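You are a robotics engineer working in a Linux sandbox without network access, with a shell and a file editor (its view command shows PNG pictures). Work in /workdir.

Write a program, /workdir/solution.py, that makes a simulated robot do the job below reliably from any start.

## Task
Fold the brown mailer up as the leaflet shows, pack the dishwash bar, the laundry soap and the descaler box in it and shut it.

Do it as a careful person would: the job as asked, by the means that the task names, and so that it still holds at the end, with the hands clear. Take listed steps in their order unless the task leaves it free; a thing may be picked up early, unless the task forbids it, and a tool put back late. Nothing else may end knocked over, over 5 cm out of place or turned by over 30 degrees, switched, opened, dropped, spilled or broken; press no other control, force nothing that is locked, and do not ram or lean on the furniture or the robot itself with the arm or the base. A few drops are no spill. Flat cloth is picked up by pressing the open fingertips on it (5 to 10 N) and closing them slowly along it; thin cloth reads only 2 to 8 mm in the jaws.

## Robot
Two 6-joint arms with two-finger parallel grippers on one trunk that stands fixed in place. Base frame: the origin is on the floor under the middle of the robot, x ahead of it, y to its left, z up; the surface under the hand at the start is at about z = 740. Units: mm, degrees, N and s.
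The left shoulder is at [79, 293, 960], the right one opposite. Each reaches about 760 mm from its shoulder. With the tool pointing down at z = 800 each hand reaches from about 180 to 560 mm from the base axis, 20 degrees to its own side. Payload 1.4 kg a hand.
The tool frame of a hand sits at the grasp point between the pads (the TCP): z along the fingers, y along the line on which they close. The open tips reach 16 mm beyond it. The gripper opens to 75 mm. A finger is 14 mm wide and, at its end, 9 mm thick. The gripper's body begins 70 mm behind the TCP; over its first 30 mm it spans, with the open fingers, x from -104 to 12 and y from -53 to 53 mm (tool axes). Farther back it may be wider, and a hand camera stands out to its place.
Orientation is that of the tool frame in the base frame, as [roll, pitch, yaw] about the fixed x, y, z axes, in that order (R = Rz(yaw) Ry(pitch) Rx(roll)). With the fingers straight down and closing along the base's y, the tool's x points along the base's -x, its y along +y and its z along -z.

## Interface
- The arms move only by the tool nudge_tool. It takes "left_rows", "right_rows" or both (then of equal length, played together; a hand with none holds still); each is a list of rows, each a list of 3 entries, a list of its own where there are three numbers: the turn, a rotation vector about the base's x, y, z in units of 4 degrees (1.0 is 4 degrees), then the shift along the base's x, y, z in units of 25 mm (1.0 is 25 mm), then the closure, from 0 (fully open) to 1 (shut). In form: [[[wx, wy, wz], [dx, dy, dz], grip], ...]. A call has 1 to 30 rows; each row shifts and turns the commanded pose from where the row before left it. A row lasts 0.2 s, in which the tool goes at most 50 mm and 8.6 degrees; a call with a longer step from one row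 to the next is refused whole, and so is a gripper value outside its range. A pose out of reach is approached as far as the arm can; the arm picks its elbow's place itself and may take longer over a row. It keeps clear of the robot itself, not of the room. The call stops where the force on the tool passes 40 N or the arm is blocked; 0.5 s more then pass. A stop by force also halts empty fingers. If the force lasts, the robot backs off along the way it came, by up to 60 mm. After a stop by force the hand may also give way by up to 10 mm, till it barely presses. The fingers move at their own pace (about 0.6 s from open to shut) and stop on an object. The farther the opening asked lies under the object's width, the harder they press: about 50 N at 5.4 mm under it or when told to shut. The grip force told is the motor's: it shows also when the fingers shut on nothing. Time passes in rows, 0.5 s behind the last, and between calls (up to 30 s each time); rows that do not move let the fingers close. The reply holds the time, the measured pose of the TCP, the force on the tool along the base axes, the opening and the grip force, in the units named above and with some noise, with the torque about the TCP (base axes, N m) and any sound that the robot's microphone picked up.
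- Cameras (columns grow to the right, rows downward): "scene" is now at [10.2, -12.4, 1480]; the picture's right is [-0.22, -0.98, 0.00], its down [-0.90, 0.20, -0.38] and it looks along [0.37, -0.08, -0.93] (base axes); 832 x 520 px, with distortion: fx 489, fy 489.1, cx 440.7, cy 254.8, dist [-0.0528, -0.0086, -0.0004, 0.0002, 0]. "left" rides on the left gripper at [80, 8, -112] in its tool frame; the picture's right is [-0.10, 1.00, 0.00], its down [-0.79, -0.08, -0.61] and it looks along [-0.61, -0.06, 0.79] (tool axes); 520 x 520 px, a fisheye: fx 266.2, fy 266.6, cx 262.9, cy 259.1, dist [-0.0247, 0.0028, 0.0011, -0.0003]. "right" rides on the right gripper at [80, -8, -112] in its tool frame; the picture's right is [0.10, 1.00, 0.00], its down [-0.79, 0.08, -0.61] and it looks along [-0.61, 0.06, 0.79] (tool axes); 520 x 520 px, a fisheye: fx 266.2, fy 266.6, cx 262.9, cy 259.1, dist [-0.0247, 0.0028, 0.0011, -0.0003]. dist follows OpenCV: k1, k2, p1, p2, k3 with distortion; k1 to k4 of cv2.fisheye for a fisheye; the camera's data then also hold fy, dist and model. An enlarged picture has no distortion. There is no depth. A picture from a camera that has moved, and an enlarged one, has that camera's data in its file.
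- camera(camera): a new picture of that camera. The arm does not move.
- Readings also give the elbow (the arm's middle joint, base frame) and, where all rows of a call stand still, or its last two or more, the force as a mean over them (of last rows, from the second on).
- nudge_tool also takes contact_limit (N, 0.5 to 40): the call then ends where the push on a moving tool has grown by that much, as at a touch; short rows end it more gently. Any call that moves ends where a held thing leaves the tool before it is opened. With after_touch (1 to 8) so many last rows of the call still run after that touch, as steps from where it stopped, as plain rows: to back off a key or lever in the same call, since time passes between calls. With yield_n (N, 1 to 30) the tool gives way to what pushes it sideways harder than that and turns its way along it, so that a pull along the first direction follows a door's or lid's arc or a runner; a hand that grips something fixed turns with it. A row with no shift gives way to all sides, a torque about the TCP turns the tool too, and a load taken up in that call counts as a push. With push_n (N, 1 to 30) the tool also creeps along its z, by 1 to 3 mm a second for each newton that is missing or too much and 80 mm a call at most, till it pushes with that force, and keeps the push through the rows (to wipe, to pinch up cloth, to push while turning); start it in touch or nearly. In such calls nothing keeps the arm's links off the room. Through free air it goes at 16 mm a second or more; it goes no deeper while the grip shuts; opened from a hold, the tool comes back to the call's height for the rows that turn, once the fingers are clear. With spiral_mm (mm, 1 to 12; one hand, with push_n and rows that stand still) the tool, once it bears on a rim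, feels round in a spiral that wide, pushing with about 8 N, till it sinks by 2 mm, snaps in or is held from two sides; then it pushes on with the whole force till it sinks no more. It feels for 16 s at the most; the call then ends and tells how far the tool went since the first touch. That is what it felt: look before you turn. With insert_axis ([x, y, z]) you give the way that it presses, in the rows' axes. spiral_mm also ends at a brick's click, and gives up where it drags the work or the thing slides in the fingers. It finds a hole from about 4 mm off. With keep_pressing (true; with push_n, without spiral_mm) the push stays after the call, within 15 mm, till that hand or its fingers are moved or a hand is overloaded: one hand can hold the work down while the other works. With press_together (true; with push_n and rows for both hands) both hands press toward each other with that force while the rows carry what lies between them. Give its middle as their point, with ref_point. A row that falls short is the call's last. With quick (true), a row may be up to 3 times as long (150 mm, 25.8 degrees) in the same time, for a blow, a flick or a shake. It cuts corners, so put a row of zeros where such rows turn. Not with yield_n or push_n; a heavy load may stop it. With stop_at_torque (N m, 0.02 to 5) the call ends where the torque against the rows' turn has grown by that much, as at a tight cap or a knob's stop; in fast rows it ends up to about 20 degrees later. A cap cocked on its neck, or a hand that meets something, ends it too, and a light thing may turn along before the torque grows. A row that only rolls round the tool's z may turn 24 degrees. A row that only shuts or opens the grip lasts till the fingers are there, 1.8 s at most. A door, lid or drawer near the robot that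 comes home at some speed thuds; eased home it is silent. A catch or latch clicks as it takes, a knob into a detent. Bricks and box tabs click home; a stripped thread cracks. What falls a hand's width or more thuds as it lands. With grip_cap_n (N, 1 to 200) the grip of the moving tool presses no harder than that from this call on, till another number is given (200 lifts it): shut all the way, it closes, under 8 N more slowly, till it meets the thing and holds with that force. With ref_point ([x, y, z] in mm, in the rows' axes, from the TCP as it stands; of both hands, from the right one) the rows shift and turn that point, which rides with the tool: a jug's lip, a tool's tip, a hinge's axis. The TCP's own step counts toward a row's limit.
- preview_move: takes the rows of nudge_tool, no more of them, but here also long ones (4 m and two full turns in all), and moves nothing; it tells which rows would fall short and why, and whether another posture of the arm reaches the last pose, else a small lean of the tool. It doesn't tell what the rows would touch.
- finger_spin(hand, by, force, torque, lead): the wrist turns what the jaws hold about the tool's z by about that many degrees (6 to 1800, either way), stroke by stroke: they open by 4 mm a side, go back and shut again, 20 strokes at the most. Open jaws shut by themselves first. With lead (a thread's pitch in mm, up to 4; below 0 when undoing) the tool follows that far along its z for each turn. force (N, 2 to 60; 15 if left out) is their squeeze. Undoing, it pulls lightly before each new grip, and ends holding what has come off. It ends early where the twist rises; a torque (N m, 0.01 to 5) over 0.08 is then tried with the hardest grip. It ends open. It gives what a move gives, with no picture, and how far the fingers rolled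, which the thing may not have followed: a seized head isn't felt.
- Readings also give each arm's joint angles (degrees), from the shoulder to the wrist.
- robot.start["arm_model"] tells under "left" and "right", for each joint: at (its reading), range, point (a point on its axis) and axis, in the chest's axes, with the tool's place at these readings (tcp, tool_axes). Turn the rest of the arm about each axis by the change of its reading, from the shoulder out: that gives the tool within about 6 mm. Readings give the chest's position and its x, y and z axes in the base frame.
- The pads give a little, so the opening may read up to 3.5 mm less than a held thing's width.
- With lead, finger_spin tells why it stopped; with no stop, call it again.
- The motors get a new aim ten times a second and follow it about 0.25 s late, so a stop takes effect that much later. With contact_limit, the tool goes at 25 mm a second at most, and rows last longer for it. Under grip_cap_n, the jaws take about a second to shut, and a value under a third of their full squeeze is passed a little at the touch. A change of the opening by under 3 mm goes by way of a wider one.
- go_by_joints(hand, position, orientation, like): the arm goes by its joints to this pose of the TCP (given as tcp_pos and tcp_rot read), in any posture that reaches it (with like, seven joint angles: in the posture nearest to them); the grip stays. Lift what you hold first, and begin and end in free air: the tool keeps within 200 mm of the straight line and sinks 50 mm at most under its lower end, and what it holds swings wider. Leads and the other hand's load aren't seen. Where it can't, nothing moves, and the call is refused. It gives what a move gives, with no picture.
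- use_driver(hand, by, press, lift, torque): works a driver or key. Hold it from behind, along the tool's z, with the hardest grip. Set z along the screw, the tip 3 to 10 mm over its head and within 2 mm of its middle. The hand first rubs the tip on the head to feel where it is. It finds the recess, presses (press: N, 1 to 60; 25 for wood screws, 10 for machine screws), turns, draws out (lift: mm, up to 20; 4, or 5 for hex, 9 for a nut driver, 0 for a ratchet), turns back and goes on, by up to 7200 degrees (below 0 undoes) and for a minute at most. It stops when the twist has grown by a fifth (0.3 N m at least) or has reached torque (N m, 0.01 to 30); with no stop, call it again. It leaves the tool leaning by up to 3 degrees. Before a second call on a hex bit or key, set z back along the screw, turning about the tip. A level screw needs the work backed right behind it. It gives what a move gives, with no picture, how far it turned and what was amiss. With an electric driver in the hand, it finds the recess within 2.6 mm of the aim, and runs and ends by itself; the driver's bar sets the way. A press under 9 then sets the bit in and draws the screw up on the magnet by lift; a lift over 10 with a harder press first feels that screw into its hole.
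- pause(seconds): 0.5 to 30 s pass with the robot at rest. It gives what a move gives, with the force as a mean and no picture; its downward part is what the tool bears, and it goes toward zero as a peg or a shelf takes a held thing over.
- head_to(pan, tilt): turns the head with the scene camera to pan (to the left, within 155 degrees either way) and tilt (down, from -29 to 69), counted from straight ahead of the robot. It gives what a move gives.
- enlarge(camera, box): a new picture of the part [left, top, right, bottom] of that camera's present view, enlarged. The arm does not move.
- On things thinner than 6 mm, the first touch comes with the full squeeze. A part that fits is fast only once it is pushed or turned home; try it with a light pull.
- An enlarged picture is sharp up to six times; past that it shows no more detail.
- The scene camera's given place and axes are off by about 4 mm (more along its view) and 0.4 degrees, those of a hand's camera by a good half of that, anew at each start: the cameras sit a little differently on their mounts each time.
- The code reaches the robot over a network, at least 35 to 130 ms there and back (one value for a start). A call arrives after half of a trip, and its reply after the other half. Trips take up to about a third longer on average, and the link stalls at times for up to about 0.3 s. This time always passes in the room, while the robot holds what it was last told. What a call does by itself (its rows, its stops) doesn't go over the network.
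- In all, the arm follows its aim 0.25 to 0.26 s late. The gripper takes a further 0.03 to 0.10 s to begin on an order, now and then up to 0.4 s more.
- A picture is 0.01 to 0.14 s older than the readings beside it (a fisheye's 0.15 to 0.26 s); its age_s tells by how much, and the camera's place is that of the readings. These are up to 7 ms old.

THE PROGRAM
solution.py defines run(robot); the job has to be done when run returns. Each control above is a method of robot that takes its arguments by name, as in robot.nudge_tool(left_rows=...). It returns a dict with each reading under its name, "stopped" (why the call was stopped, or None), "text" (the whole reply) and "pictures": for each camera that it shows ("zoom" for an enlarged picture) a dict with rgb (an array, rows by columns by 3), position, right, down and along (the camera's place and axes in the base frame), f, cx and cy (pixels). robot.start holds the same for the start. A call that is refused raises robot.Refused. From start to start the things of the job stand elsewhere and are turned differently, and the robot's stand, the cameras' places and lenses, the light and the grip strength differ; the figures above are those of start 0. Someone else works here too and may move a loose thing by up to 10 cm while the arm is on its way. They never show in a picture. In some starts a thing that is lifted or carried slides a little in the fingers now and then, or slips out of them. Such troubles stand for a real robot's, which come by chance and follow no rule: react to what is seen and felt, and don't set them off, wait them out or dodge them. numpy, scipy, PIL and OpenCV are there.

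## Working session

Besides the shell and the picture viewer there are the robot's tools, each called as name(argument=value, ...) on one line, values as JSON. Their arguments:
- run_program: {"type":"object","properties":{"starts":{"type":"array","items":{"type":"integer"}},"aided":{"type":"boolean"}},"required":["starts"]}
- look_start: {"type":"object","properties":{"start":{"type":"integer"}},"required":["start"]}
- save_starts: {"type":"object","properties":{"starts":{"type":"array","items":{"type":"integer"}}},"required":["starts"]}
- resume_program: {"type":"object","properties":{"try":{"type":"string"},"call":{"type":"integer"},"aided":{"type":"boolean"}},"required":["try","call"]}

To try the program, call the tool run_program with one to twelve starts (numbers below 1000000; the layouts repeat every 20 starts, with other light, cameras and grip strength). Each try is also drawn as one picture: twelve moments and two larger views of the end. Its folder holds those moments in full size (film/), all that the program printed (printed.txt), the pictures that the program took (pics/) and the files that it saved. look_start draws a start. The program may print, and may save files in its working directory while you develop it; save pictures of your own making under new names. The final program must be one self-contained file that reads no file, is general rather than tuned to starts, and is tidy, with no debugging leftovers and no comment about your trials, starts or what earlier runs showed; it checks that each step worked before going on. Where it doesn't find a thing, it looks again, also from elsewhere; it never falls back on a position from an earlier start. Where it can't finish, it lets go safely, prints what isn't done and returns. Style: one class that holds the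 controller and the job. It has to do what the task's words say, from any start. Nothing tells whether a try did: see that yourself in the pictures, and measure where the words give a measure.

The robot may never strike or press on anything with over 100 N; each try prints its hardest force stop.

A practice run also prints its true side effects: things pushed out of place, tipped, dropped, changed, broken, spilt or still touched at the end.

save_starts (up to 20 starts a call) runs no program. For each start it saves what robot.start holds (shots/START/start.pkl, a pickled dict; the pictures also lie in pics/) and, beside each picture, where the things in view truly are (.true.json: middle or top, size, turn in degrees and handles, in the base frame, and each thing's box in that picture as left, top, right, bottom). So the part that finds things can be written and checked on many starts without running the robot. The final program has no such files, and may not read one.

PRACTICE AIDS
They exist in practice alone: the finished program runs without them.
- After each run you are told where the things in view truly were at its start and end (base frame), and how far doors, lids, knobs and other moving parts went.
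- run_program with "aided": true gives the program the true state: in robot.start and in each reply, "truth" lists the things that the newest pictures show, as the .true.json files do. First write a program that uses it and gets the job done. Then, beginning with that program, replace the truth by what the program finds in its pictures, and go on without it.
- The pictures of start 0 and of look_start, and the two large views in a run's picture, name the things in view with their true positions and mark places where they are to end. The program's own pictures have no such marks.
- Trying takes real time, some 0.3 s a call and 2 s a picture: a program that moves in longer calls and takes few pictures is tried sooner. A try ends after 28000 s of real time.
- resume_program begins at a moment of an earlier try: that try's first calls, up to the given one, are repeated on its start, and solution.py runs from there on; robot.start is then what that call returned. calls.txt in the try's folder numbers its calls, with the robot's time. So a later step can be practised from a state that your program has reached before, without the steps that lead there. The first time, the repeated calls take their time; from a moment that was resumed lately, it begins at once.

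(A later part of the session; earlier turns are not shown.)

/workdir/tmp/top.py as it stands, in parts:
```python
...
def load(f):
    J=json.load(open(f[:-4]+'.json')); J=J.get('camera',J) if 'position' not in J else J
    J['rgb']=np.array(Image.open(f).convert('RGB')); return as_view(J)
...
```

```bash
cd /workdir && cat src/c_job.py src/dev.py dev/x1.py build.py
```

```text
    # Getting ready

    def park(self, *hands):
        """Takes hands up and out to their own sides, clear of the scene camera's view."""
        poses = {}
        for hand in hands:
            axes, place = self.aim[hand]
            high = np.array([max(place[0], 280), place[1], max(place[2], 960)])
            poses[hand] = [(axes, high, self.grip[hand]),
                           (np.diag([-1.0, 1, -1]), np.array([270.0, -SIDE[hand] * 480, 1000]), self.grip[hand])]
        self.send(poses)

    def find_mailer(self):
        self.park(*HANDS)
        for pan, tilt in ((-8, 60), (-25, 56), (12, 56)):
            self.reading = self.robot.head_to(pan=pan, tilt=tilt)
            self.state[self.SLOT["mailer"]] = [330, -140, -90]
            view = self.survey(span=240, twist=60)
            if view:
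                return view
        raise RuntimeError("the flat mailer is not found")

    def calibrate(self, hand):
        """Looks at the flat blank from several postures, which gives the arm's joint offsets."""
        s = SIDE[hand]
        square = turn(UP, -90 - self.state[20])
        measured = False
        for tips, spin, lean in (((50 * s, 110, 120), 0, 10), ((120 * s, 150, 80), 45 * s, 15), ((90 * s, 90, 90), -35 * s, 0)):
            tips = square @ tips
            self.go(hand, (tips, self.leaning(hand, [tips], square @ attitude(spin, lean)), 0.0))
            view = self.view_of(hand)
            if not measured and self.find_fingertips(hand, view):
                measured = True
                view = self.view_of(hand)
            if self.absorb(hand, view, 0.3) is None:
                self.look(hand)

    def stand_aside(self, hand, y=100, far=190, height=150):
        place = np.array([far * SIDE[hand], y, 150])
        self.travel(hand, place, self.leaning(hand, [place], attitude()), height=height)

    # Holding and sliding

    def hold_down(self, hand, place, axes, force=16.0, height=110, against=(0, 0)):
        """Pins the card to the table with the shut fingertips, leaning against a push that is to come."""
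        spot = np.array([*place, 3.0])
        axes = self.leaning(hand, [spot, spot + height * UP], axes)
        self.travel(hand, spot + 14 * UP, axes, 1.0, height)
        spot[2] = self.touch_down(hand, spot, axes)
        if spot[2] > 14:
            raise RuntimeError("something is in the way of the hand that is to hold the mailer")
        self.go(hand, Way(spot, axes, force=0.9 * force * (0.2 * np.array([*against, 0]) - UP)), step=12)
        self.press(hand, force)

    def slide_blank(self, target):
        """Slides the flat blank under both hands' fingertips to a place (x, y, yaw) in the base frame."""
        for _ in range(3):
            x, y, yaw = np.array(target) - self.state[self.SLOT["mailer"]]
            if np.hypot(x, y) < 15 and abs(yaw) < 6:
                return
            self.frame = {}
            shift = self.mailer_pose()[0].T @ [x, y, 0]
            square = turn(UP, -90 - self.state[20])
            spots = {hand: np.array([SIDE[hand] * 135, 98, 3.0]) for hand in HANDS}
            ways = {hand: [turn(UP, yaw * f) @ spots[hand] + shift * f for f in np.linspace(0, 1, 5)] for hand in HANDS}
            axes = {hand: self.leaning(hand, ways[hand] + [ways[hand][k] + 70 * UP for k in (0, -1)], square @ attitude()) for hand in HANDS}
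            self.move({hand: [(spots[hand] + 70 * UP, axes[hand], 1.0), (spots[hand] + 12 * UP, axes[hand])] for hand in HANDS})
            extra = {hand: (self.touch_down(hand, spots[hand], axes[hand]) - 3) * UP for hand in HANDS}
            for part in (slice(0, 4), slice(4, 5), slice(4, 5)):
                self.move({hand: [Way(p + extra[hand], axes[hand], force=-6 * UP) for p in ways[hand][part]] for hand in HANDS}, step=12)
                for hand in HANDS:
                    extra[hand] += np.clip(ways[hand][part][-1] - self.where(hand)[0], -12, 12) * [0.7, 0.7, 0]
            ends = {hand: self.where(hand)[0] for hand in HANDS}
            self.move({hand: [(ends[hand] + z * UP, axes[hand]) for z in (0, 10, 70)] for hand in HANDS}, step=25)
            across = ends["right"] - ends["left"]
            yaw = np.degrees(np.arctan2(across[1], across[0]))
            middle = (ends["right"] + ends["left"]) / 2 - turn(UP, yaw) @ [0, 98, 0]
            self.state[self.SLOT["mailer"]] += [*(self.mailer_pose()[0] @ middle)[:2], yaw]
            self.look("right", slack=15)

    def clear_of_tray(self, x, yaw, room=0.0):
        """The place at this x and yaw, as near the middle as may be, that leaves the blank room on its left."""
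        rim = (np.vstack([polygon for polygon, _, _ in RIMS.values()]) - [room, 0, 0]) @ turn(UP, yaw).T
        for y in range(-80, -300, -5):
            if all(np.hypot(*(rim + [x, y, 0] - place)[:, :2].T).min() > 82 for place, _ in self.products.values()):
                break
        return x, y, yaw

    # Folding

    def lift_edge(self, hand, name, at, length, axes, force):
        """Lifts a flap's free edge to some 30 degrees with the outer pad of the open gripper.

        A lying flap is bent up by friction alone, a little at a time: what stays of each bend
        lets the pad get a deeper hold. The force is what the crease takes at the edge.
        """
        root, out, up = hinge(name, at, self.angles)
        edge = root + length * out
        level = self.leaning(hand, [edge - 30 * out + 70 * UP, edge - 65 * out + 30 * UP], axes, np.cross(UP, out))
        bends, misses, caught = 0, 0, False
        while misses < 7:
            if not caught:
                tool = turn(np.cross(UP, out), (1.5, 0, 3)[misses % 3]) @ level
                squeeze = -out * (1.6 * force + 7 + 0.5 * misses)
                self.travel(hand, pad_way(edge + 7 * out + 50 * UP, tool, -out, 75).tips, tool, 0.0, 80)
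                self.look(hand, loose={name: 5})
                edge = root + length * out - 1.5 * UP
                beside = pad_way(edge + 7 * out, tool, -out, 75).tips
                self.go(hand, (beside + 8 * UP, tool))
                edge[2] += self.touch_down(hand, beside, tool) - beside[2]
            path = [pad_way(edge + 7 * out + UP, tool, -out, 75)] if caught else []
            self.go(hand, *path, *(pad_way(edge, tool, -out, 75, squeeze - press * UP) for press in (4, 4, 3)), step=10); self.note('lift sq',hand)
            angles = np.array([0.2, 0.6, 1]) * (21 if bends == 0 else 27)
            points = [edge + length * (swing(out, up, angle)[0] - out) for angle in angles]
            path = [pad_way(point, tool, -out, 75, squeeze) for point in points]
            self.go(hand, *path, step=25); self.note('lift',hand)
            caught = self.lag(hand) @ out > 0.4 * (self.aimed(hand) - path[-1].tips) @ -out
            bends, misses = bends + caught, misses + (not caught)
            if bends > 2:
                return tool
            away = [*(edge + 7 * out)[:2], points[-1][2]] if caught else points[-1] + 30 * UP
            self.go(hand, pad_way(away, tool, -out, 75), step=20)
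        raise RuntimeError(f"the {name} could not be lifted")

    def press_over(self, hand, name, at, length, tool, force, first, last, hold):
        """Pushes a raised flap on with the outer pad, which at first reaches hold mm below its edge."""
        root, out, up = hinge(name, at, self.angles)
        end = root - length * out
        leant = self.leaning(hand, [end, end + 70 * UP], turn(np.cross(UP, out), 20) @ tool)

        def way(angle):
            direction, onward = swing(out, up, angle)
            point = root + direction * length - np.interp(angle, [first, 75], [hold, 11]) * (UP if angle < 90 else direction)
            point[2] += np.interp(angle, [100, 178], [0, 3])
            share = np.interp(angle, [45, 80], [0, 1])
            axes = turn_by(turn_vector(leant @ tool.T) * np.interp(angle, [45, 120], [0, 1])) @ tool
            opening = np.interp(angle, [35, 75, 135, 165], [75, 42, 34, 22])
            return pad_way(point, axes, -out, opening, force * (share * onward - (1 - share) * 2 * out))

        self.go(hand, *map(way, np.linspace(first, last, 2 + (last - first) // 13)), step=20); self.note(name, *HANDS)

    def let_flap_go(self, hand, name, at):
        root, out, _ = hinge(name, at, self.angles)
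        tips, axes = self.where(hand)
        clear = root + 30 * out + 85 * UP
        self.go(hand, (tips + 5 * out + 20 * UP, axes), (clear, self.leaning(hand, [clear], axes)), step=25)
        self.rise(hand, 85)

    def crease_wing(self, hand):
        """Presses a wing over flat, from where it springs back to about square."""
        s, name = SIDE[hand], f"{hand} wing"
        self.stand_aside(hand)
        self.hold_down(OTHER[hand], (-52 * s, 180), attitude(0, 10, 90 - 90 * s), against=(s, 0))
        self.press_over(hand, name, 205, 53, self.lift_edge(hand, name, 205, 53, attitude(), 3), 3, 58, 170, 8)
        self.press(hand, 6)
        self.let_flap_go(hand, name, 205)
        self.angles[name] = 90.0

    def take_wing(self):
        """Grasps the right wing next to the lid; gives the tips' place and the tool's axes."""
        lid_axes, lid_origin = panel_frames(self.angles)["lid"]
        grasp = lid_origin + lid_axes @ [98, 158, 9]
        axes = self.leaning("right", [grasp, grasp + 70 * UP], attitude(0, 15 - grasp[2] / 6, 270), np.array([0, 1, 0]))
        self.travel("right", grasp + 70 * UP, axes, 0.2, grasp[2] + 70)
        self.look("right")
        lid_axes, lid_origin = panel_frames(self.angles)["lid"]
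        grasp = lid_origin + lid_axes @ [98, 158, 9]
        self.go("right", (grasp, axes))
        self.go("right", (grasp, axes, 1.0))
        if self.reading["right_gripper_width"] < 0.8:
            raise RuntimeError("the wing is not in the jaws")
        return self.where("right")[0], axes

    def leave_wing(self, slack):
        self.go("right", (*self.where("right"), 0.6))
        self.rise("right", 170)
        self.look("right", slack=slack, loose={"back": 8, "lid": 10, "left back ear": 8, "right back ear": 8})

    def raise_back_wall(self):
        """Draws the lid forward by its right wing, so that the back wall folds up under it."""
        self.stand_aside("right")
        self.hold_down("left", (25, 15), attitude(-180, 30, 0), force=20, height=90, against=(0, 1))
        tips, axes = self.take_wing()
        root, out, up = hinge("back", 98, {})
        lever = tips - root - 63 * out

        def way(angle, y=0.0, z=0.0):
            rotation = turn([1, 0, 0], np.interp(angle, [0, 30, 110, 150], [0, 12, 15, 34]))
            return Way(root + 63 * swing(out, up, angle)[0] + rotation @ lever, rotation @ axes, None, np.array([0, y, z]))

        def crease():
            tips, held = self.where("right")
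            return tips - held @ axes.T @ lever - root

        angle, share, tries = 0, 1.0, 0
        while angle < 108:
            aim = min(angle + 17, 122)
            pull = [np.interp(aim, [0, 30, 60, 100, 125], part) for part in ([0, -4, -8, -10, -6], [6, 6, 4, 0, -8])]
            self.go("right", way(aim, *share * np.array(pull)), step=15)
            before, angle = angle, np.degrees(np.arctan2(crease()[2], crease()[1]))
            share = min(share + 0.15, 1.6) if angle < before + 8 else max(share - 0.1, 1.0)
            tries += 1
            if tries > 14:
                raise RuntimeError("the back wall does not fold")
        self.go("right", way(angle, -3, -13), step=15); self.note('z','right')
        self.go("left", ([-10, -10, 60], attitude(-180, 30, 0)), ([-100, -20, 150], attitude(-150, 30, 0))); self.note('z','right')
        self.go("right", way(124, -4, -12), way(133, -3, -11), step=15); self.note('z','right')
        self.press("right", 21, 6, np.array([0, -0.3, -1]))
        _, y, z = crease()
        angle = 180 - np.degrees(np.arcsin(np.clip(z / 63, 0.3, 1)))
        root[1] += y - 63 * heading(angle)[0]
        self.go("right", *map(way, np.linspace(angle, 86, 6), (-2, -2, -2, -1, 0, 0), (-6, -3, -1, 0, 0, 0)), step=15); self.note('rest %d'%angle,'right')
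        self.angles.update({"back": 78.0, "lid": -78.0, "left back ear": -12.0, "right back ear": -12.0})
        self.leave_wing(8)

    def drag_to_work_place(self):
        """Drags the blank by its wing to where the hands have room at its front and sides."""
        target = self.clear_of_tray(*WORK_PLACE, 5)
        for _ in range(3):
            x, y, yaw = target - self.state[self.SLOT["mailer"]]
            if abs(x) < 10 and abs(y) < 15 and abs(yaw) < 6:
                return
            tips, axes = self.take_wing()
            shift = self.mailer_pose()[0].T @ [x, y, 0]
            ends = [(turn(UP, yaw * f) @ tips + shift * f - 3 * UP, turn(UP, yaw * f) @ axes) for f in (0.33, 0.67, 1)]
            self.go("right", *ends, step=25)
            self.go("right", (2 * ends[-1][0] - self.where("right")[0] + 3 * UP, ends[-1][1]))
            self.state[self.SLOT["mailer"]], self.frame = target, {}; self.note('carry','right')
            self.leave_wing(12)

    def start_front_wall(self):
        """Pins the front wall and lifts the floor off the table, which leaves the wall at a slant."""
        self.stand_aside("left", -70, 250)
        tips, axes = self.take_wing()
        pin = np.array([-60, -90])
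        self.travel("left", [*pin, 80], self.leaning("left", [[*pin, 3], [*pin, 80]], attitude(-90, 10, 0)), 1.0, 80)
        self.look("left")
        self.hold_down("left", pin, attitude(-90, 10, 0), force=18, height=80)
        front, back = hinge("front", 98, {})[0], hinge("back", 98, {})[0]
        wall = hinge("lid", 98, self.angles)[0] - back

        def way(angle, pull=3):
            floor, link, tool = (turn([1, 0, 0], share * angle) for share in (1, 0.85, 0.45))
            return Way(front + floor @ (back - front) + link @ wall + tool @ (tips - back - wall), tool @ axes,
                       None, pull * link @ wall / 63)

        self.go("right", *map(way, np.linspace(11, 66, 6)), step=20); self.note('floor', *HANDS)
        self.reading = self.robot.pause(seconds=5)
        self.go("right", way(52, 1), way(40, 1), step=20); self.note('floor', *HANDS)
        place, held = self.where("left")
        self.go("left", (place + [0, -5, 60], held), (place + [-90, -5, 80], held), step=25)
        self.go("right", way(20, 0), way(0, 0), step=20)
        self.angles["front"] = 35.0
        self.leave_wing(8); self.note('floor', 'right')

    def raise_front_wall(self):
        """Presses the slanting front wall over, nearly in line with the pin."""
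        self.hold_down("right", (32, 18), attitude(60, 35, 175), force=20, height=140, against=(0, -1))
        root, out, up = hinge("front", -60, self.angles)
        tool = attitude(-90, 26, 0)

        def beside():
            return pad_way(root + 62.3 * swing(out, up, self.angles["front"])[0] + 10 * out - 18 * UP, tool, -out, 75).tips

        self.travel("left", beside() + 60 * UP, tool, 0.0, 75)
        self.look("left", loose={"front": 8})
        self.go("left", (beside(), tool))
        self.press_over("left", "front", -60, 62.3, tool, 4.5, int(self.angles["front"]), 138, 18)
        self.press("left", 17, 6, np.array([0, 0.4, -1]))
        self.let_flap_go("left", "front", -60)
        self.angles.update({"front": 85.0, "left front ear": -8.0, "right front ear": -8.0})
        self.stand_aside("left", -70, 230, 80)

    def fold_ears(self, hand):
        s = SIDE[hand]
        self.stand_aside(hand, 0, 230)
        self.hold_down(OTHER[hand], (-130 * s, -10), attitude(0, 25, 90 - 90 * s), force=20, height=140)
        self.fold_ear(hand, "front")
        self.fold_ear(hand, "back")

    def fold_ear(self, hand, end):
        """Pushes an ear of a standing wall far round, from where it springs back to about square."""
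        name, s = f"{hand} {end} ear", SIDE[hand]
        sense = 1 if end == "back" else -1
        spins = [0, -25 * s, -62 * s] if end == "back" else [-55 * s, 0, 20 * s]

        root, out, up = hinge(name, 95 * sense, self.angles)
        places = [root + 44 * swing(out, up, angle)[0] - 25 * up * (angle == 0) + z * UP for angle in (0, 90, 165) for z in (0, 60)]
        leant = self.leaning(hand, places, attitude()) @ attitude().T

        def way(angle, gap, force=0):
            root, out, up = hinge(name, 95 * sense, self.angles)
            direction, onward = swing(out, up, angle)
            axes = leant @ attitude(np.interp(angle, [0, 90, 152], spins))
            gap += max(0, -20 * axes[:, 2] @ onward)
            return Way(root + 44 * direction - gap * onward, axes, 1.0, force * onward)

        first = int(min(self.angles.get(name, 0), 0))
        start = way(first, 22 if end == "back" else 30)
        self.travel(hand, [*start.tips[:2], 100], start.axes, 1.0, 100)
        self.look(hand, loose={end: 8, name: 8})
        path = [way(first, 22 if end == "back" else 30)] + [way(angle, 9, 1.5) for angle in np.linspace(first, 165, 13)]
        for k in range(0,len(path),4):
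            self.go(hand, *path[k:k+4], step=25); self.note(name, hand)
        self.go(hand, way(135, 9), way(105, 9), step=25)
        self.rise(hand, 100)
        self.angles[name] = 80.0; self.note(name,hand)

    def stand_side(self, hand):
        """Stands a side wall up, from where it springs back to a slant."""
        tool = self.lift_edge(hand, f"{hand} outer", 0, 130.3, attitude(), 1.3)
        root, out, up = hinge(f"{hand} outer", 0, self.angles)
        path = [pad_way(root + 120 * swing(out, up, a)[0], tool, -out, 75, -3 * out) for a in range(35, 96, 12)]
        self.go(hand, *path, step=20); self.note('up', hand)
        self.go(hand, *(pad_way(root + 118 * swing(out, up, a)[0], tool, -out, 75) for a in (80, 65, 50, 35)), step=25); self.note('back', hand)
        self.rise(hand, 150); self.note('rel', hand)
        self.angles.update({f"{hand} outer": 35.0, f"{hand} top": 14.0, f"{hand} inner": 2.0})

    def hold_back_wall(self, hand):
        """Grasps an ear of the back wall and sets it on the floor, which holds that wall upright."""
        name = f"{hand} back ear"

        def place(angle):
            root, out, up = hinge(name, 102, {**self.angles, "back": angle})
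            return root + 40 * swing(out, up, self.angles[name])[0]

        axes = self.leaning(hand, [place(75), place(75) + 60 * UP], attitude(0, 10), np.array([0, 1, 0]))
        self.travel(hand, place(75) + 60 * UP, axes, 0.4, 130)
        self.look(hand, loose={"back": 8, name: 8})
        slant = self.angles["back"]
        self.go(hand, (place(slant), axes))
        self.go(hand, (place(slant), axes, 1.0)); self.note('grasp', hand)
        if self.reading[f"{hand}_gripper_width"] < 0.8:
            raise RuntimeError("the ear is not in the jaws")
        tips = self.where(hand)[0] - place(slant)
        self.go(hand, *(Way(tips + place(min(angle, 92)), turn([1, 0, 0], angle - slant) @ axes, None, -force * UP)
                        for angle, force in ((85, 4), (96, 10), (96, 15))), step=15); self.note('held', hand)
        self.angles["back"] = 92.0

    def roll_side(self, hand):
        """Rolls the inner wall over the ears and pinches it."""
        root, out, up = hinge(f"{hand} outer", -10, self.angles)
        top = root + 63 * up - 4 * out

        def way(point, lean, opening, force=None):
            return pad_way(point, turn(np.cross(UP, out), lean) @ attitude(0, 20), out, opening, force)

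        self.go(hand, way(root + 150 * out + 150 * up, 15, 75))
        self.look(hand, slack=8, loose={f"{hand} outer": 8})
        self.go(hand, way(root + 135 * out + 45 * up, 15, 75))
        path = [way(root + 116 * swing(out, up, a)[0] + 7 * out, 15, 75, -2 * out) for a in range(30, 91, 15)]
        self.go(hand, *path, step=20); self.note('b1', hand)
        for a in range(105, 271, 15):
            direction, onward = swing(out, up, a)
            point = top + 48 * direction - 5 * onward
            gap = float(np.clip((root - point) @ out + np.interp(a, [180, 270], [8, 3]), 12, 75))
            self.go(hand, way(point, np.interp(a, [90, 180, 240], [15, 10, 0]), gap, 3 * onward), step=20); self.note('b%d' % a, hand)
        self.go(hand, way(point, 0, gap)._replace(grip=1.0)); self.note('pinch', hand)

    def note(self,*a): pass
import pickle, base64, zlib
np.set_printoptions(precision=1,suppress=True,linewidth=220)
I=lambda v: ','.join(str(int(round(x))) for x in v)
class Spy:
    def __init__(s,robot,n0=0): s.r=robot; s.n=n0; s.start=robot.start; s.Refused=robot.Refused; s.truth={}; s.log=[]; s.eat(robot.start)
    def eat(s,r):
        for t in r.get('truth',[]): s.truth[t['name']]=dict(t,n=s.n)
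    def __getattr__(s,k):
        def f(**kw):
            r=getattr(s.r,k)(**kw); s.n+=1; s.eat(r); s.log.append((s.n,k,{a:b for a,b in r.items() if a not in('pictures','arm_model')}))
            if r.get('stopped'): print('   STOP',s.n,r['stopped'][:200])
            for l in r['text'].split('\n'):
                if 'out of reach' in l: print('   SHORT',s.n,l[:230])
                if 'sound' in l.lower() or 'click' in l or 'thud' in l: print('   SOUND',s.n,l[:200])
            return r
        return f
def draw(view,pose,angles,fit=None,k=1.5):
    im=cv2.resize(np.asarray(view['rgb']),None,fx=k,fy=k,interpolation=cv2.INTER_CUBIC); F=panel_frames(angles)
    for n,(V,_,_) in RIMS.items():
        r,o=F[n]; u=(project(view,(V@r.T+o)@pose[0].T+pose[1])+.5)*k-.5
        cv2.polylines(im,[np.round(np.clip(u,-4000,4000)*8).astype(np.int32)],True,(0,255,255),1,cv2.LINE_AA,3)
    if fit:
        for p,g,l in zip(fit['pixels'],fit['good'],fit['lit']):
            if l: cv2.circle(im,tuple(np.round((p+.5)*k-.5).astype(int).tolist()),1,(0,0,255) if g else (255,0,0),-1)
    return im
KEEP=('state','covariance','angles','aim','grip','frame','mount','tip_shift')
class Dev(MailerPacker):
    def __init__(s,robot,saved=None):
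        if saved is None: super().__init__(Spy(robot)); return
        D=pickle.loads(zlib.decompress(base64.b64decode(saved))); s.robot=Spy(robot,D.pop('n')); s.reading=D.pop('reading'); s.robot.start=dict(robot.start,arm_model=D.pop('arm_model')); s.__dict__.update(D)
    def mark(s,name):
        D={k:v for k,v in s.__dict__.items() if k not in('robot','reading')}; D.update(n=s.robot.n,arm_model=s.robot.start['arm_model'],reading={k:v for k,v in s.reading.items() if k not in('pictures','truth','text')})
        open(f'mark_{name}.txt','w').write(f'{s.robot.n} '+base64.b64encode(zlib.compress(pickle.dumps(D))).decode()); print('MARK',name,s.robot.n,'t',s.reading['t'],s.tr(True))
    last={}
    def tr(s,full=False):
        T=s.robot.truth; M=T.get('brown mailer',{}); now={''.join(w[0] for w in n.split()[2:]):round(t['now']) for n,t in T.items() if 'now' in t}
        now['M']=(*map(round,M.get('centre',[0,0])[:2]),round(M.get('yaw',0)),M.get('tilt'))
        A=' '.join(f'{k}={v}'.replace(', ',',') for k,v in now.items() if (v if full else v!=s.last.get(k,0))); s.last=now
        return A
    quiet=()
    def note(s,tag,*hands):
        if tag.split()[0] in s.quiet: return
        print(s.robot.n,tag,*[f"{h[0]}:{I(s.where(h)[0])} lag{I(s.lag(h))} F{I(s.mailer_pose()[0].T@s.reading[h+'_contact_force'])} w{s.reading[h+'_gripper_width']}" for h in hands],s.tr())
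    def absorb(s,camera,view,slack,loose=None):
        p=s.mailer_pose(); A=dict(s.angles); f=super().absorb(camera,view,slack,loose)
        pickle.dump(({k:v for k,v in view.items() if k not in('light','brown','red')},p,A,f),open(f'v{s.robot.n:03d}.pkl','wb'))
        if f is None: print('  look',s.robot.n,camera,'FAILED'); cv2.imwrite(f'f{s.robot.n:03d}.jpg',draw(view,p,A)[...,::-1]); return f
        cv2.imwrite(f'f{s.robot.n:03d}.jpg',draw(view,f['pose'],f['angles'],f)[...,::-1])
        if 'look' not in s.quiet or f['share']<.72: print('  look',s.robot.n,camera,f['found'],'%.2f'%f['share'],'M',I(s.state[18:]),' '.join(''.join(w[0] for w in n.split())+'=%.0f'%a for n,a in s.angles.items() if a))
        return f
    def touch_down(s,hand,place,axes,depth=15.):
        z=super().touch_down(hand,place,axes,depth)
        if 'touch' not in s.quiet: print('  touch',hand,np.array(place,float),'%.1f'%(z-place[2]),'lean %.0f'%np.degrees(np.arccos(-axes[2,2])),'Fz',s.reading[hand+'_contact_force'][2])
        return z
    def find_fingertips(s,hand,view):
        r=super().find_fingertips(hand,view)
        if not r: print('  tips',hand,r)
        return r
    def shot(s,P=(0,0,40),half=200):
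        v=s.view_of('scene'); R,t=s.mailer_pose(); c=R@np.array(P,float)+t
        s.enlarged('scene',v,[c+[0,half,0],c-[0,half,0]],0)
    def send(s,poses,step=45.,restarts=3,**o):
        r=super().send(poses,step,restarts,**o); W={}
        for h in HANDS:
            R,t=s.frame.get(h) or s.mailer_pose(); a,p=s.offset_pose(h,s.aim[h],1); W[h]=(s.where(h)[0],R.T@(p+a@TIP-t))
        s.robot.log[-1][2]['where']=W; return r
    def a(s,n): return s.robot.truth.get('brown mailer '+n,{}).get('now')
    def done(s): pickle.dump(s.robot.log,open('log.pkl','wb'))
STEPS=['slid','wings','z','start','front','ears','stood','held','rolled']
def main(d):
    todo=STEPS[STEPS.index(d.key.split(':')[1])+1:] if d.key else STEPS
    for step in todo:
        d.quiet=('look','lift','touch','right','left','carry','up','back','rel')+(('press',) if step in('wings','ears','stood','start') else ())
        if step=='slid':
            view=d.find_mailer()
            d.products={n:find_product(view,n,(450,180),330) for n in PRODUCTS}
            d.calibrate('right'); d.park('right'); d.calibrate('left')
            d.slide_blank(d.clear_of_tray(float(np.clip(d.state[18]-80,310,355)),-58))
        if step=='wings': d.crease_wing('right'); d.crease_wing('left')
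        if step=='z': d.raise_back_wall()
        if step=='start': d.drag_to_work_place(); d.start_front_wall()
        if step=='front': d.raise_front_wall()
        if step=='ears': d.fold_ears('left'); d.fold_ears('right')
        if step=='stood': d.hold_down('left',(-52,-20),attitude(0,20,40),force=18,against=(1,0)); d.stand_side('right')
        if step=='held': d.hold_back_wall('left')
        if step=='rolled': d.roll_side('right')
        d.mark(step)
import sys,glob,os
# build.py experiment [run:mark ...]
s=''.join(open(f).read() for f in sorted(glob.glob('src/[a-x]_*.py')))+open('src/dev.py').read()
saved={}
for a in sys.argv[2:]:
    r,m=a.split(':'); run=sorted(glob.glob(f'runs/{r}*'))[0]; n,b=open(f'{run}/mark_{m}.txt').read().split(); saved[a]=b; print('resume',os.path.basename(run),n)
s+=f'\nSAVED={saved!r}\n'+open(f'dev/{sys.argv[1]}.py').read()+'''
def run(robot):
    key=None
    if SAVED:
        def off(k):
            r=pickle.loads(zlib.decompress(base64.b64decode(SAVED[k])))['reading']
            return abs(r['t']-robot.start['t'])+sum(np.abs(np.array(r[h+'_tcp_pos'])-robot.start[h+'_tcp_pos']).sum() for h in HANDS)
        key=min(SAVED,key=off)
    d=Dev(robot,SAVED.get(key)); d.key=key
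    try: main(d)
    except RuntimeError as e: print('GAVE UP',e); d.note('end',*HANDS)
    finally: d.done()
'''
open('solution.py','w').write(s); compile(s,'s','exec')
```

run_program(starts=[14,17], aided=true)

```text
start 14: the program ran to its end; ended at 216 s after 137 calls; force stops 1, the hardest at 40 N; side effects: parcel is still touched; parcel front is still touched; picture: runs/064_start14/film.png
truly, at the start (base frame, mm): brown mailer middle [324.0, -141.0, 741.0], turned -85.0 degrees; dishwash bar middle [511.0, 231.0, 752.0], turned 101.0 degrees; brown mailer inside top [328.0, -141.0, 743.0], turned -85.0 degrees; laundry soap middle [428.0, 210.0, 752.0], turned 104.0 degrees; descaler box middle [346.0, 190.0, 752.0], turned 107.0 degrees; brown mailer left outer wall middle [312.0, -2.0, 741.0], turned to 0.0 degrees (shut 90.0, open 0.0); brown mailer back wall middle [422.0, -132.0, 741.0], turned to -0.0 degrees (shut 90.0, open 0.0); brown mailer front wall middle [227.0, -150.0, 741.0], turned to 0.0 degrees (shut 90.0, open 0.0); brown mailer left wall top middle [309.0, 33.0, 741.0], turned to 0.0 degrees (shut 90.0, open 0.0); brown mailer left back ear middle [409.0, 2.0, 741.0], turned to 0.0 degrees (shut 90.0, open 0.0); brown mailer left front ear middle [216.0, -15.0, 741.0], turned to -0.0 degrees (shut 90.0, open 0.0); bath cleaner card middle [246.0, 574.0, 778.0], turned -90.0 degrees; shelf divider middle [310.0, 397.0, 775.0], turned 0.0 degrees; brown mailer left inner wall middle [306.0, 67.0, 741.0], turned to 0.0 degrees (shut 90.0, open 0.0); shelf divider middle [360.0, 397.0, 775.0], turned 0.0 degrees; brown mailer right outer wall middle [336.0, -280.0, 741.0], turned to 0.0 degrees (shut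 90.0, open 0.0)
truly, at the end (base frame, mm): brown mailer middle [368.0, -150.0, 742.0], turned -103.0 degrees; brown mailer inside top [372.0, -151.0, 743.0], turned -103.0 degrees; laundry soap middle [428.0, 211.0, 752.0], turned 104.0 degrees; descaler box middle [346.0, 190.0, 752.0], turned 107.0 degrees; brown mailer front wall middle [278.0, -130.0, 760.0], turned to 34.7 degrees (shut 90.0, open 0.0); brown mailer left front ear middle [309.0, 2.0, 760.0], turned to 1.1 degrees (shut 90.0, open 0.0); brown mailer back wall middle [443.0, -167.0, 771.0], turned to 71.2 degrees (shut 90.0, open 0.0); brown mailer right outer wall middle [338.0, -286.0, 742.0], turned to 0.3 degrees (shut 90.0, open 0.0); brown mailer right back ear middle [420.0, -299.0, 768.0], turned to -13.0 degrees (shut 90.0, open 0.0); brown mailer left outer wall middle [399.0, -13.0, 742.0], turned to 0.1 degrees (shut 90.0, open 0.0); brown mailer right wall top middle [330.0, -320.0, 742.0], turned to -0.1 degrees (shut 90.0, open 0.0); brown mailer right front ear middle [250.0, -261.0, 760.0], turned to 0.0 degrees (shut 90.0, open 0.0); brown mailer left wall top middle [407.0, 21.0, 742.0], turned to 0.2 degrees (shut 90.0, open 0.0); brown mailer lid middle [517.0, -183.0, 801.0], turned to -70.7 degrees (shut 90.0, open 0.0); brown mailer right inner wall middle [322.0, -354.0, 742.0], turned to -0.1 degrees (shut 90.0, open 0.0); brown mailer right lid wing middle [497.0, -278.0, 825.0], turned to 89.7 degrees (shut 90.0, open 0.0)
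truly, parts that move: brown mailer left outer wall turns from 90 (shut) to 0 (open) degrees: 0 at the start, 0 to 2.1 on the way, 0.1 at the end; brown mailer back wall turns from 90 (shut) to 0 (open) degrees: -0 at the start, -0.1 to 151.4 on the way, 71.2 at the end; brown mailer front wall turns from 90 (shut) to 0 (open) degrees: 0 at the start, 0 to 53.2 on the way, 34.7 at the end; brown mailer left wall top turns from 90 (shut) to 0 (open) degrees: 0 at the start, 0 to 0.3 on the way, 0.2 at the end; brown mailer left back ear turns from 90 (shut) to 0 (open) degrees: 0 at the start, -39 to 0.2 on the way, -12.8 at the end; brown mailer left front ear turns from 90 (shut) to 0 (open) degrees: -0 at the start, -0 to 2 on the way, 1.1 at the end; brown mailer left inner wall turns from 90 (shut) to 0 (open) degrees: 0 at the start, 0 to 0.1 on the way, 0.1 at the end; brown mailer right outer wall turns from 90 (shut) to 0 (open) degrees: 0 at the start, 0 to 0.3 on the way, 0.3 at the end
MARK slid 30 t 48.2 M=(319,-122,-62,0)
MARK wings 75 t 117.4 rlw=95 llw=94 M=(320,-122,-64,0)
82 press 4.6 l:20,18,6 lag45,1,31 F-3,-3,20 w0.2 M=(323,-122,-64,0)
94 z r:98,59,74 lag3,19,6 F-1,1,10 w2.1 bw=115 rlw=90 l=-101 M=(322,-124,-64,0)
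95 z r:98,58,74 lag3,18,5 F1,1,9 w2.1 bw=116 l=-102
96 z r:97,28,63 lag4,20,8 F1,0,16 w2.1 bw=138 lbe=-3 rbe=-3 rlw=89 l=-115 M=(314,-127,-64,0)
97 press 13.5 r:97,20,51 lag3,16,9 F0,-1,19 w2.1 bw=151 lbe=-39 rbe=-39 l=-128
98 rest 150 r:97,80,81 lag0,-2,1 F0,-4,1 w2.1 bw=87 lbe=-18 rbe=-18 l=-72 M=(312,-129,-64,0)
MARK z 101 t 160.4 bw=76 lbe=-18 rbe=-18 rlw=89 l=-72 llw=94 M=(312,-129,-64,0)
122 floor l:-58,-95,4 lag7,1,12 F0,-3,18 w0.2 r:98,-19,200 lag0,17,4 F0,7,-9 w2.1 low=2 bw=66 fw=53 lfe=2 rbe=-13 rlw=86 l=-85 llw=93 M=(322,-150,-105,55)
124 floor l:-59,-94,2 lag6,2,10 F1,-2,18 w0.2 r:102,43,166 lag4,1,-2 F1,-3,-2 w2.1 bw=65 fw=38 lfe=1 rlw=90 l=-81 M=(341,-151,-102,38)
129 floor r:100,111,169 lag2,-1,-1 F1,-3,-1 w29.8 low=1 bw=73 fw=28 lbe=-13 l=-70 M=(359,-150,-99,0)
MARK start 129 t 204.2 low=1 bw=73 fw=28 lbe=-13 lfe=1 rbe=-13 rlw=90 l=-70 llw=93 M=(359,-150,-99,0)
133 press 1.1 r:37,12,2 lag-16,20,11 F2,2,20 w0.0 
   STOP 137 stopped in row 6 (right hand): the force on the tool passed its limit at 40 N (the readings are from after the stop); the commanded pose is now the measured one
GAVE UP the left hand was stopped on its way
137 end l:-64,-77,27 lag0,0,0 F-1,-3,0 w50.1 r:34,22,7 lag0,0,0 F0,1,3 w0.0 low=0 bw=71 fw=35 l=-71 M=(368,-150,-103,0)

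start 17: the program ran to its end; ended at 215 s after 146 calls; force stops 1, the hardest at 40 N; side effects: parcel is still touched; parcel front is still touched; picture: runs/064_start17/film.png
truly, at the start (base frame, mm): brown mailer middle [333.0, -169.0, 741.0], turned -89.0 degrees; dishwash bar middle [358.0, 175.0, 752.0], turned -110.0 degrees; brown mailer inside top [337.0, -169.0, 743.0], turned -89.0 degrees; laundry soap middle [439.0, 151.0, 752.0], turned -107.0 degrees; descaler box middle [520.0, 127.0, 752.0], turned -103.0 degrees; brown mailer back wall middle [431.0, -168.0, 741.0], turned to -0.0 degrees (shut 90.0, open 0.0); brown mailer front wall middle [235.0, -170.0, 741.0], turned to 0.0 degrees (shut 90.0, open 0.0); brown mailer right outer wall middle [334.0, -309.0, 741.0], turned to 0.0 degrees (shut 90.0, open 0.0); brown mailer right back ear middle [431.0, -303.0, 741.0], turned to 0.0 degrees (shut 90.0, open 0.0); brown mailer right wall top middle [335.0, -344.0, 741.0], turned to 0.0 degrees (shut 90.0, open 0.0); brown mailer left outer wall middle [331.0, -29.0, 741.0], turned to 0.0 degrees (shut 90.0, open 0.0); brown mailer right front ear middle [238.0, -305.0, 741.0], turned to 0.0 degrees (shut 90.0, open 0.0); brown mailer left inner wall middle [330.0, 40.0, 741.0], turned to 0.0 degrees (shut 90.0, open 0.0); brown mailer left back ear middle [428.0, -33.0, 741.0], turned to 0.0 degrees (shut 90.0, open 0.0); brown mailer lid middle [527.0, -167.0, 741.0], turned to -0.0 degrees (shut 90.0, open 0.0); brown mailer left wall top middle [331.0, 6.0, 741.0], turned to 0.0 degrees (shut 90.0, open 0.0)
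truly, at the end (base frame, mm): brown mailer middle [364.0, -178.0, 741.0], turned -101.0 degrees; dishwash bar middle [358.0, 175.0, 752.0], turned -110.0 degrees; brown mailer inside top [368.0, -179.0, 743.0], turned -101.0 degrees; laundry soap middle [439.0, 151.0, 752.0], turned -107.0 degrees; descaler box middle [520.0, 127.0, 752.0], turned -103.0 degrees; brown mailer front wall middle [271.0, -160.0, 756.0], turned to 27.4 degrees (shut 90.0, open 0.0); brown mailer left front ear middle [298.0, -28.0, 756.0], turned to 1.1 degrees (shut 90.0, open 0.0); brown mailer back wall middle [440.0, -193.0, 771.0], turned to 68.5 degrees (shut 90.0, open 0.0); brown mailer right outer wall middle [337.0, -316.0, 742.0], turned to 0.3 degrees (shut 90.0, open 0.0); brown mailer right back ear middle [417.0, -326.0, 768.0], turned to -6.2 degrees (shut 90.0, open 0.0); brown mailer left outer wall middle [391.0, -41.0, 742.0], turned to 0.1 degrees (shut 90.0, open 0.0); brown mailer right wall top middle [330.0, -350.0, 742.0], turned to -0.1 degrees (shut 90.0, open 0.0); brown mailer right front ear middle [246.0, -293.0, 755.0], turned to 0.0 degrees (shut 90.0, open 0.0); brown mailer left wall top middle [397.0, -7.0, 742.0], turned to 0.3 degrees (shut 90.0, open 0.0); brown mailer lid middle [515.0, -208.0, 801.0], turned to -68.0 degrees (shut 90.0, open 0.0); brown mailer right inner wall middle [324.0, -384.0, 742.0], turned to -0.0 degrees (shut 90.0, open 0.0)
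truly, parts that move: brown mailer back wall turns from 90 (shut) to 0 (open) degrees: -0 at the start, -0.1 to 145 on the way, 68.5 at the end; brown mailer front wall turns from 90 (shut) to 0 (open) degrees: 0 at the start, 0 to 53.4 on the way, 27.4 at the end; brown mailer right outer wall turns from 90 (shut) to 0 (open) degrees: 0 at the start, 0 to 0.3 on the way, 0.3 at the end; brown mailer right back ear turns from 90 (shut) to 0 (open) degrees: 0 at the start, -19.7 to 0.2 on the way, -6.2 at the end; brown mailer right wall top turns from 90 (shut) to 0 (open) degrees: 0 at the start, -0.1 to 0 on the way, -0.1 at the end; brown mailer left outer wall turns from 90 (shut) to 0 (open) degrees: 0 at the start, 0 to 2.1 on the way, 0.1 at the end; brown mailer right front ear turns from 90 (shut) to 0 (open) degrees: 0 at the start, 0 to 0 on the way, 0 at the end; brown mailer left inner wall turns from 90 (shut) to 0 (open) degrees: 0 at the start, 0 to 0.1 on the way, 0.1 at the end
MARK slid 40 t 57.4 M=(320,-192,-61,0)
MARK wings 84 t 122.4 rlw=95 llw=92 M=(321,-192,-62,0)
91 press 5.6 l:20,16,5 lag45,-5,34 F-3,-4,21 w0.0 rlw=94 M=(323,-192,-62,0)
103 z r:98,46,70 lag7,24,7 F1,5,6 w1.9 bw=131 l=-108 rlw=90 M=(323,-193,-63,0)
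104 z r:96,42,69 lag5,21,6 F0,1,6 w1.9 bw=132 l=-110 rlw=89 M=(320,-193,-63,0)
105 z r:96,33,68 lag5,16,7 F0,4,7 w1.9 bw=136 rbe=-1 lbe=-1 l=-112 M=(313,-196,-63,0)
106 press 10.5 r:96,27,59 lag5,13,8 F0,0,13 w1.9 bw=145 rbe=-20 lbe=-20 l=-122
107 rest 144 r:100,83,83 lag2,-2,1 F-1,-3,0 w1.9 bw=84 rbe=-6 lbe=-6 l=-70 M=(309,-202,-63,0)
MARK z 110 t 162.6 bw=73 rbe=-6 lbe=-6 l=-70 rlw=89 llw=92 M=(310,-203,-63,0)
131 floor l:-60,-95,4 lag6,1,13 F0,-3,17 w0.0 r:95,-16,203 lag-4,17,5 F-1,8,-8 w2.0 bw=62 fw=53 low=2 l=-82 rlw=86 lfe=2 M=(323,-177,-105,55)
133 floor l:-60,-93,2 lag5,3,11 F2,-1,18 w0.0 r:99,44,169 lag0,0,1 F1,-3,-3 w2.0 bw=59 fw=39 l=-78 rlw=90 lfe=1 M=(341,-179,-102,40)
138 floor r:96,117,171 lag1,0,2 F0,2,-2 w30.0 bw=70 fw=27 low=1 l=-68 M=(360,-180,-99,0)
MARK start 138 t 203.3 bw=70 fw=27 rbe=-6 low=1 lbe=-6 l=-68 rlw=90 llw=92 lfe=1 M=(360,-180,-99,0)
142 press -0.6 r:34,10,2 lag-17,17,9 F0,2,21 w0.0 M=(360,-179,-99,0)
   STOP 146 stopped in row 5 (right hand): the force on the tool passed its limit at 40 N (the readings are from after the stop); the commanded pose is now the measured one
GAVE UP the left hand was stopped on its way
146 end l:-63,-84,14 lag0,0,0 F0,-2,0 w60.8 r:29,14,7 lag0,0,0 F0,1,4 w0.0 bw=68 low=0 M=(364,-178,-101,0)
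```

```bash
cd /workdir && cat lg.py && python3 lg.py 064_start14 right 129 138; python3 lg.py 064_start14 left 133 138; ls runs/064_start14 runs/064_start14/film runs/064_start14/pics | head -80; cat mont.py
```

```text
import pickle,sys,glob,numpy as np
from scipy.spatial.transform import Rotation as Rot
np.set_printoptions(precision=1,suppress=True,linewidth=220)
run=sorted(glob.glob('runs/*'))[-1] if sys.argv[1]=='last' else sorted(glob.glob(f'runs/{sys.argv[1]}*'))[0]
L=pickle.load(open(run+'/log.pkl','rb')); h=sys.argv[2]; a,b=int(sys.argv[3]),int(sys.argv[4])
M=None
for i,tag,r in L:
    for t in r.get('truth',[]):
        if t['name']=='brown mailer': M=t
    if not a<=i<=b or h+'_tcp_pos' not in r: continue
    MR=Rot.from_euler('z',M['yaw'],degrees=True).as_matrix(); MO=np.r_[M['centre'][:2],740]
    R=Rot.from_euler('xyz',r[h+'_tcp_rot'],degrees=True).as_matrix(); p=np.array(r[h+'_tcp_pos'])
    A={''.join(w[0] for w in t['name'].split()[2:]):t['now'] for t in r.get('truth',[]) if abs(t.get('now',0))>.25}
    W=r.get('where',{}).get(h)
    print(i,r['t'],*(('aim',W[1],'tip',W[0]) if W else ('read',MR.T@(p+16*R[:,2]-MO))),'F',MR.T@r[h+'_contact_force'],'w',r[h+'_gripper_width'],M['centre'][:2],M['yaw'],A,(r['stopped'] or '')[:30])
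130 207.7 aim [32. 18. 17.] tip [35.  18.4 18.5] F [0.2 0.5 1.1] w 0.0 [359.0, -150.0] -99.0 {'bw': 72.9, 'lfe': 1.3, 'rbe': -12.9, 'fw': 27.5, 'low': 0.6, 'lwt': 0.3, 'l': -69.9} 
131 208.8 aim [32. 18.  0.] tip [34.4 16.7  4.9] F [ 5.  -3.  14.7] w 0.0 [359.0, -150.0] -99.0 {'bw': 72.9, 'lfe': 1.3, 'rbe': -12.9, 'fw': 27.5, 'low': 0.6, 'lwt': 0.3, 'l': -69.9} 
132 210.1 aim [52.7 -8.2 -7.4] tip [36.8 13.2  3.2] F [-1.3  3.3 13.7] w 0.0 [359.0, -150.0] -99.0 {'bw': 72.9, 'lfe': 1.3, 'rbe': -12.9, 'fw': 27.5, 'low': 0.6, 'lwt': 0.3, 'l': -69.9} 
133 211.8 read [39.8 10.   4.7] F [ 2.   1.7 19.5] w 0.0 [359.0, -150.0] -99.0 {'bw': 72.9, 'lfe': 1.3, 'rbe': -12.9, 'fw': 27.5, 'low': 0.6, 'lwt': 0.3, 'l': -69.9} 
134 213.1 aim [52.7 -8.2 -8.6] tip [36.8 11.5  2.3] F [ 1.5  2.3 20.1] w 0.0 [359.0, -150.0] -99.0 {'bw': 72.9, 'fw': 27.5, 'lfe': 1.3, 'rbe': -12.9, 'low': 0.6, 'l': -69.9, 'rlw': 89.7} 
136 214.5 aim [54.4 -5.7 -7.9] tip [38.4 13.8  3. ] F [ 2.2  2.7 20.5] w 0.0 [359.0, -150.0] -99.0 {'fw': 27.5, 'lfe': 1.3, 'bw': 72.9, 'rbe': -12.9, 'low': 0.6, 'l': -69.9, 'rlw': 89.7} 
137 216.4 aim [34.2 21.6  7.3] tip [34.2 21.6  7.3] F [-0.1  1.   3.3] w 0.0 [368.0, -150.0] -103.0 {'fw': 34.7, 'lfe': 1.1, 'bw': 71.2, 'row': 0.3, 'rbe': -13.0, 'l': -70.7} stopped in row 6 (right hand):
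133 211.8 read [-148.2 -101.3   86.4] F [1.1 0.3 0.4] w 0.2 [359.0, -150.0] -99.0 {'bw': 72.9, 'lfe': 1.3, 'rbe': -12.9, 'fw': 27.5, 'low': 0.6, 'lwt': 0.3, 'l': -69.9} 
134 213.1 aim [-60.  -90.4  78.7] tip [-59.3 -91.9  78. ] F [-2.2 -2.2  0.3] w 75.0 [359.0, -150.0] -99.0 {'bw': 72.9, 'fw': 27.5, 'lfe': 1.3, 'rbe': -12.9, 'low': 0.6, 'l': -69.9, 'rlw': 89.7} 
136 214.5 aim [-60.  -93.6  13.5] tip [-59.8 -93.5  13. ] F [-0.1  1.   1.4] w 75.0 [359.0, -150.0] -99.0 {'fw': 27.5, 'lfe': 1.3, 'bw': 72.9, 'rbe': -12.9, 'low': 0.6, 'l': -69.9, 'rlw': 89.7} 
137 216.4 aim [-64.1 -77.1  27.4] tip [-64.1 -77.1  27.4] F [-1.3 -3.4  0.2] w 50.1 [368.0, -150.0] -103.0 {'fw': 34.7, 'lfe': 1.1, 'bw': 71.2, 'row': 0.3, 'rbe': -13.0, 'l': -70.7} stopped in row 6 (right hand):
runs/064_start14:
calls.txt
f003.jpg
f007.jpg
f009.jpg
f011.jpg
f016.jpg
f018.jpg
f020.jpg
f030.jpg
f040.jpg
f062.jpg
f084.jpg
f101.jpg
f103.jpg
f110.jpg
f113.jpg
f117.jpg
f129.jpg
f135.jpg
film
film.png
log.pkl
mark_slid.txt
mark_start.txt
mark_wings.txt
mark_z.txt
pics
printed.txt
solution.py
v003.pkl
v007.pkl
v009.pkl
v011.pkl
v016.pkl
v018.pkl
v020.pkl
v030.pkl
v040.pkl
v062.pkl
v084.pkl
v101.pkl
v103.pkl
v110.pkl
v113.pkl
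v117.pkl
v129.pkl
v135.pkl

runs/064_start14/film:
00_0s.png
01_17s.png
02_29s.png
03_47s.png
04_64s.png
05_81s.png
06_92s.png
07_110s.png
08_134s.png
09_164s.png
10_184s.png
11_216s.png

runs/064_start14/pics:
000_left.json
000_left.png
000_right.json
000_right.png
000_scene.json
000_scene.png
004_scene.json
004_scene.png
007_right.json
007_right.png
008_zoom.json
008_zoom.png
009_right.json
009_right.png
011_right.json
011_right.png
import sys
from PIL import Image, ImageDraw
import numpy as np
# usage: mont.py out cols width run file...
out,cols,w,run=sys.argv[1],int(sys.argv[2]),int(sys.argv[3]),sys.argv[4]
import glob,os
if run=='last': run=sorted(glob.glob('runs/*'))[-1]
elif not os.path.isdir(run): run=glob.glob(f'runs/{int(run):03d}_*')[0]
fs=[]
for a in sys.argv[5:]:
    fs+=sorted(glob.glob(f'{run}/pics/{int(a):03d}_*.png')) if a.isdigit() else sorted(glob.glob(f'{run}/pics/{a}.png'))
ims=[]
for f in fs:
    im=Image.open(f).convert('RGB'); h=int(w*.625)
    s=min(w/im.width,h/im.height) if any('zoom' in g or 'scene' in g for g in fs) else w/im.width
    im=im.resize((int(im.width*s),int(im.height*s)),Image.LANCZOS)
    a=np.array(im).astype(float); a=255*(a/255)**0.75; im=Image.fromarray(a.astype(np.uint8))
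    ImageDraw.Draw(im).text((3,3),os.path.basename(f)[:-4],fill=(255,255,0)); ims.append(im)
H=max(i.height for i in ims)
W=Image.new('RGB',(w*cols,H*((len(ims)+cols-1)//cols)))
for i,im in enumerate(ims): W.paste(im,((i%cols)*w,(i//cols)*H))
W.save(f'tmp/{out}.png'); print(len(ims),W.size)
```

View /workdir/runs/064_start14/film/11_216s.png

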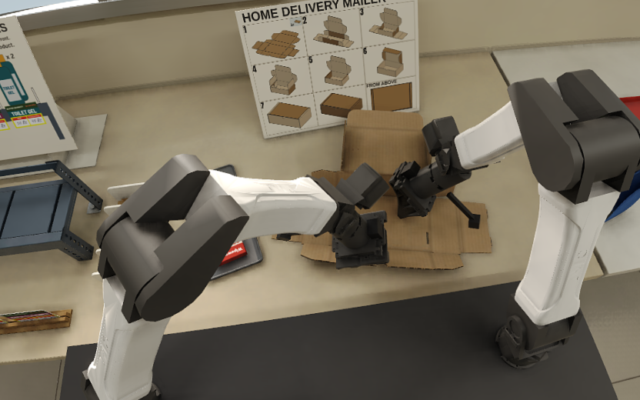

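```bash
cd /workdir && python3 - <<'E'
import pickle
L=pickle.load(open('runs/064_start14/log.pkl','rb'))
for i,tag,r in L:
    if i in (133,137): print(i,r['text'][:1500]); print('----')
E
cat runs/064_start14/calls.txt | tail -5 | cut -c1-400
```

```text
133 t: 211.8
left_tcp_pos: [283.0, 15.1, 842.1]
left_tcp_rot: [-178.3, 10.7, 81.5]
left_contact_force: [0.1, -1.1, 0.4]
left_mean force: [0.24, -0.41, -0.54]
left_moment: [0.04, -0.02, -0.01]
left_gripper_width: 0.2
left_finger_force: 43.1
left_joint angles: [52.8, 26.7, 0.0, 102.6, 44.5, 81.2, -45.4]
left_elbow: [142.6, 187.7, 1196.5]
right_tcp_pos: [360.4, -199.7, 757.8]
right_tcp_rot: [164.9, 31.7, -131.6]
right_contact_force: [1.4, -2.2, 19.5]
right_mean force: [1.38, -1.88, 20.13]
right_moment: [0.1, -0.05, -0.03]
right_gripper_width: 0.0
right_finger_force: 40.5
right_joint angles: [6.9, 27.1, 0.0, 131.5, 7.3, 57.9, -41.7]
right_elbow: [201.9, -282.9, 1194.5]
right joints allow a turn about the tool's z of: [170.0, -70.0]
chest position: [-0.2, 0.2, 959.9]
chest axes: [[1.0, 0.0, 0.0002], [0.0, 1.0, -0.0001], [-0.0002, 0.0001, 1.0]]
head pan, tilt: [-8.0, 59.9]
----
137 t: 216.4
left_tcp_pos: [289.2, -70.1, 785.5]
left_tcp_rot: [-179.5, 25.8, 81.7]
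left_contact_force: [-3.0, 2.0, 0.2]
left_moment: [0.04, -0.01, 0.02]
left_gripper_width: 50.1
left_finger_force: 0.1
left_joint angles: [55.2, 37.6, 0.0, 101.2, 22.0, 72.3, -40.3]
left_elbow: [163.3, 152.6, 1170.5]
right_tcp_pos: [368.1, -197.0, 762.1]
right_tcp_rot: [165.6, 34.0, -131.3]
right_contact_force: [1.0, -0.1, 3.3]
right_moment: [0.06, 0.01, -0.02]
right_gripper_width: 0.0
right_finger_force: 0.2
right_joint angles: [6.7, 26.6, 0.0, 131.5, 5.6, 56.8, -41.6]
right_elbow: [195.6, -284.8, 1197.0]
left joints allow a turn about the tool's z of: [70.0, -160.0]
chest position: [-0.1, 0.2, 959.9]
chest axes: [[1.0, 0.0, 0.0001], [0.0, 1.0, -0.0001], [-0.0001, 0.0001, 1.0]]
head pan, tilt: [-8.0, 59.9]
stops so far: 1, the hardest at 40 N
stopped in row 6 (right hand): the force on the tool passed its limit at 40 N (the readings are from after the stop); the commanded pose is now the measured one
----
133 211.8 s nudge_tool
134 213.1 s nudge_tool
135 213.3 s camera
136 214.5 s nudge_tool
137 216.4 s nudge_tool
```

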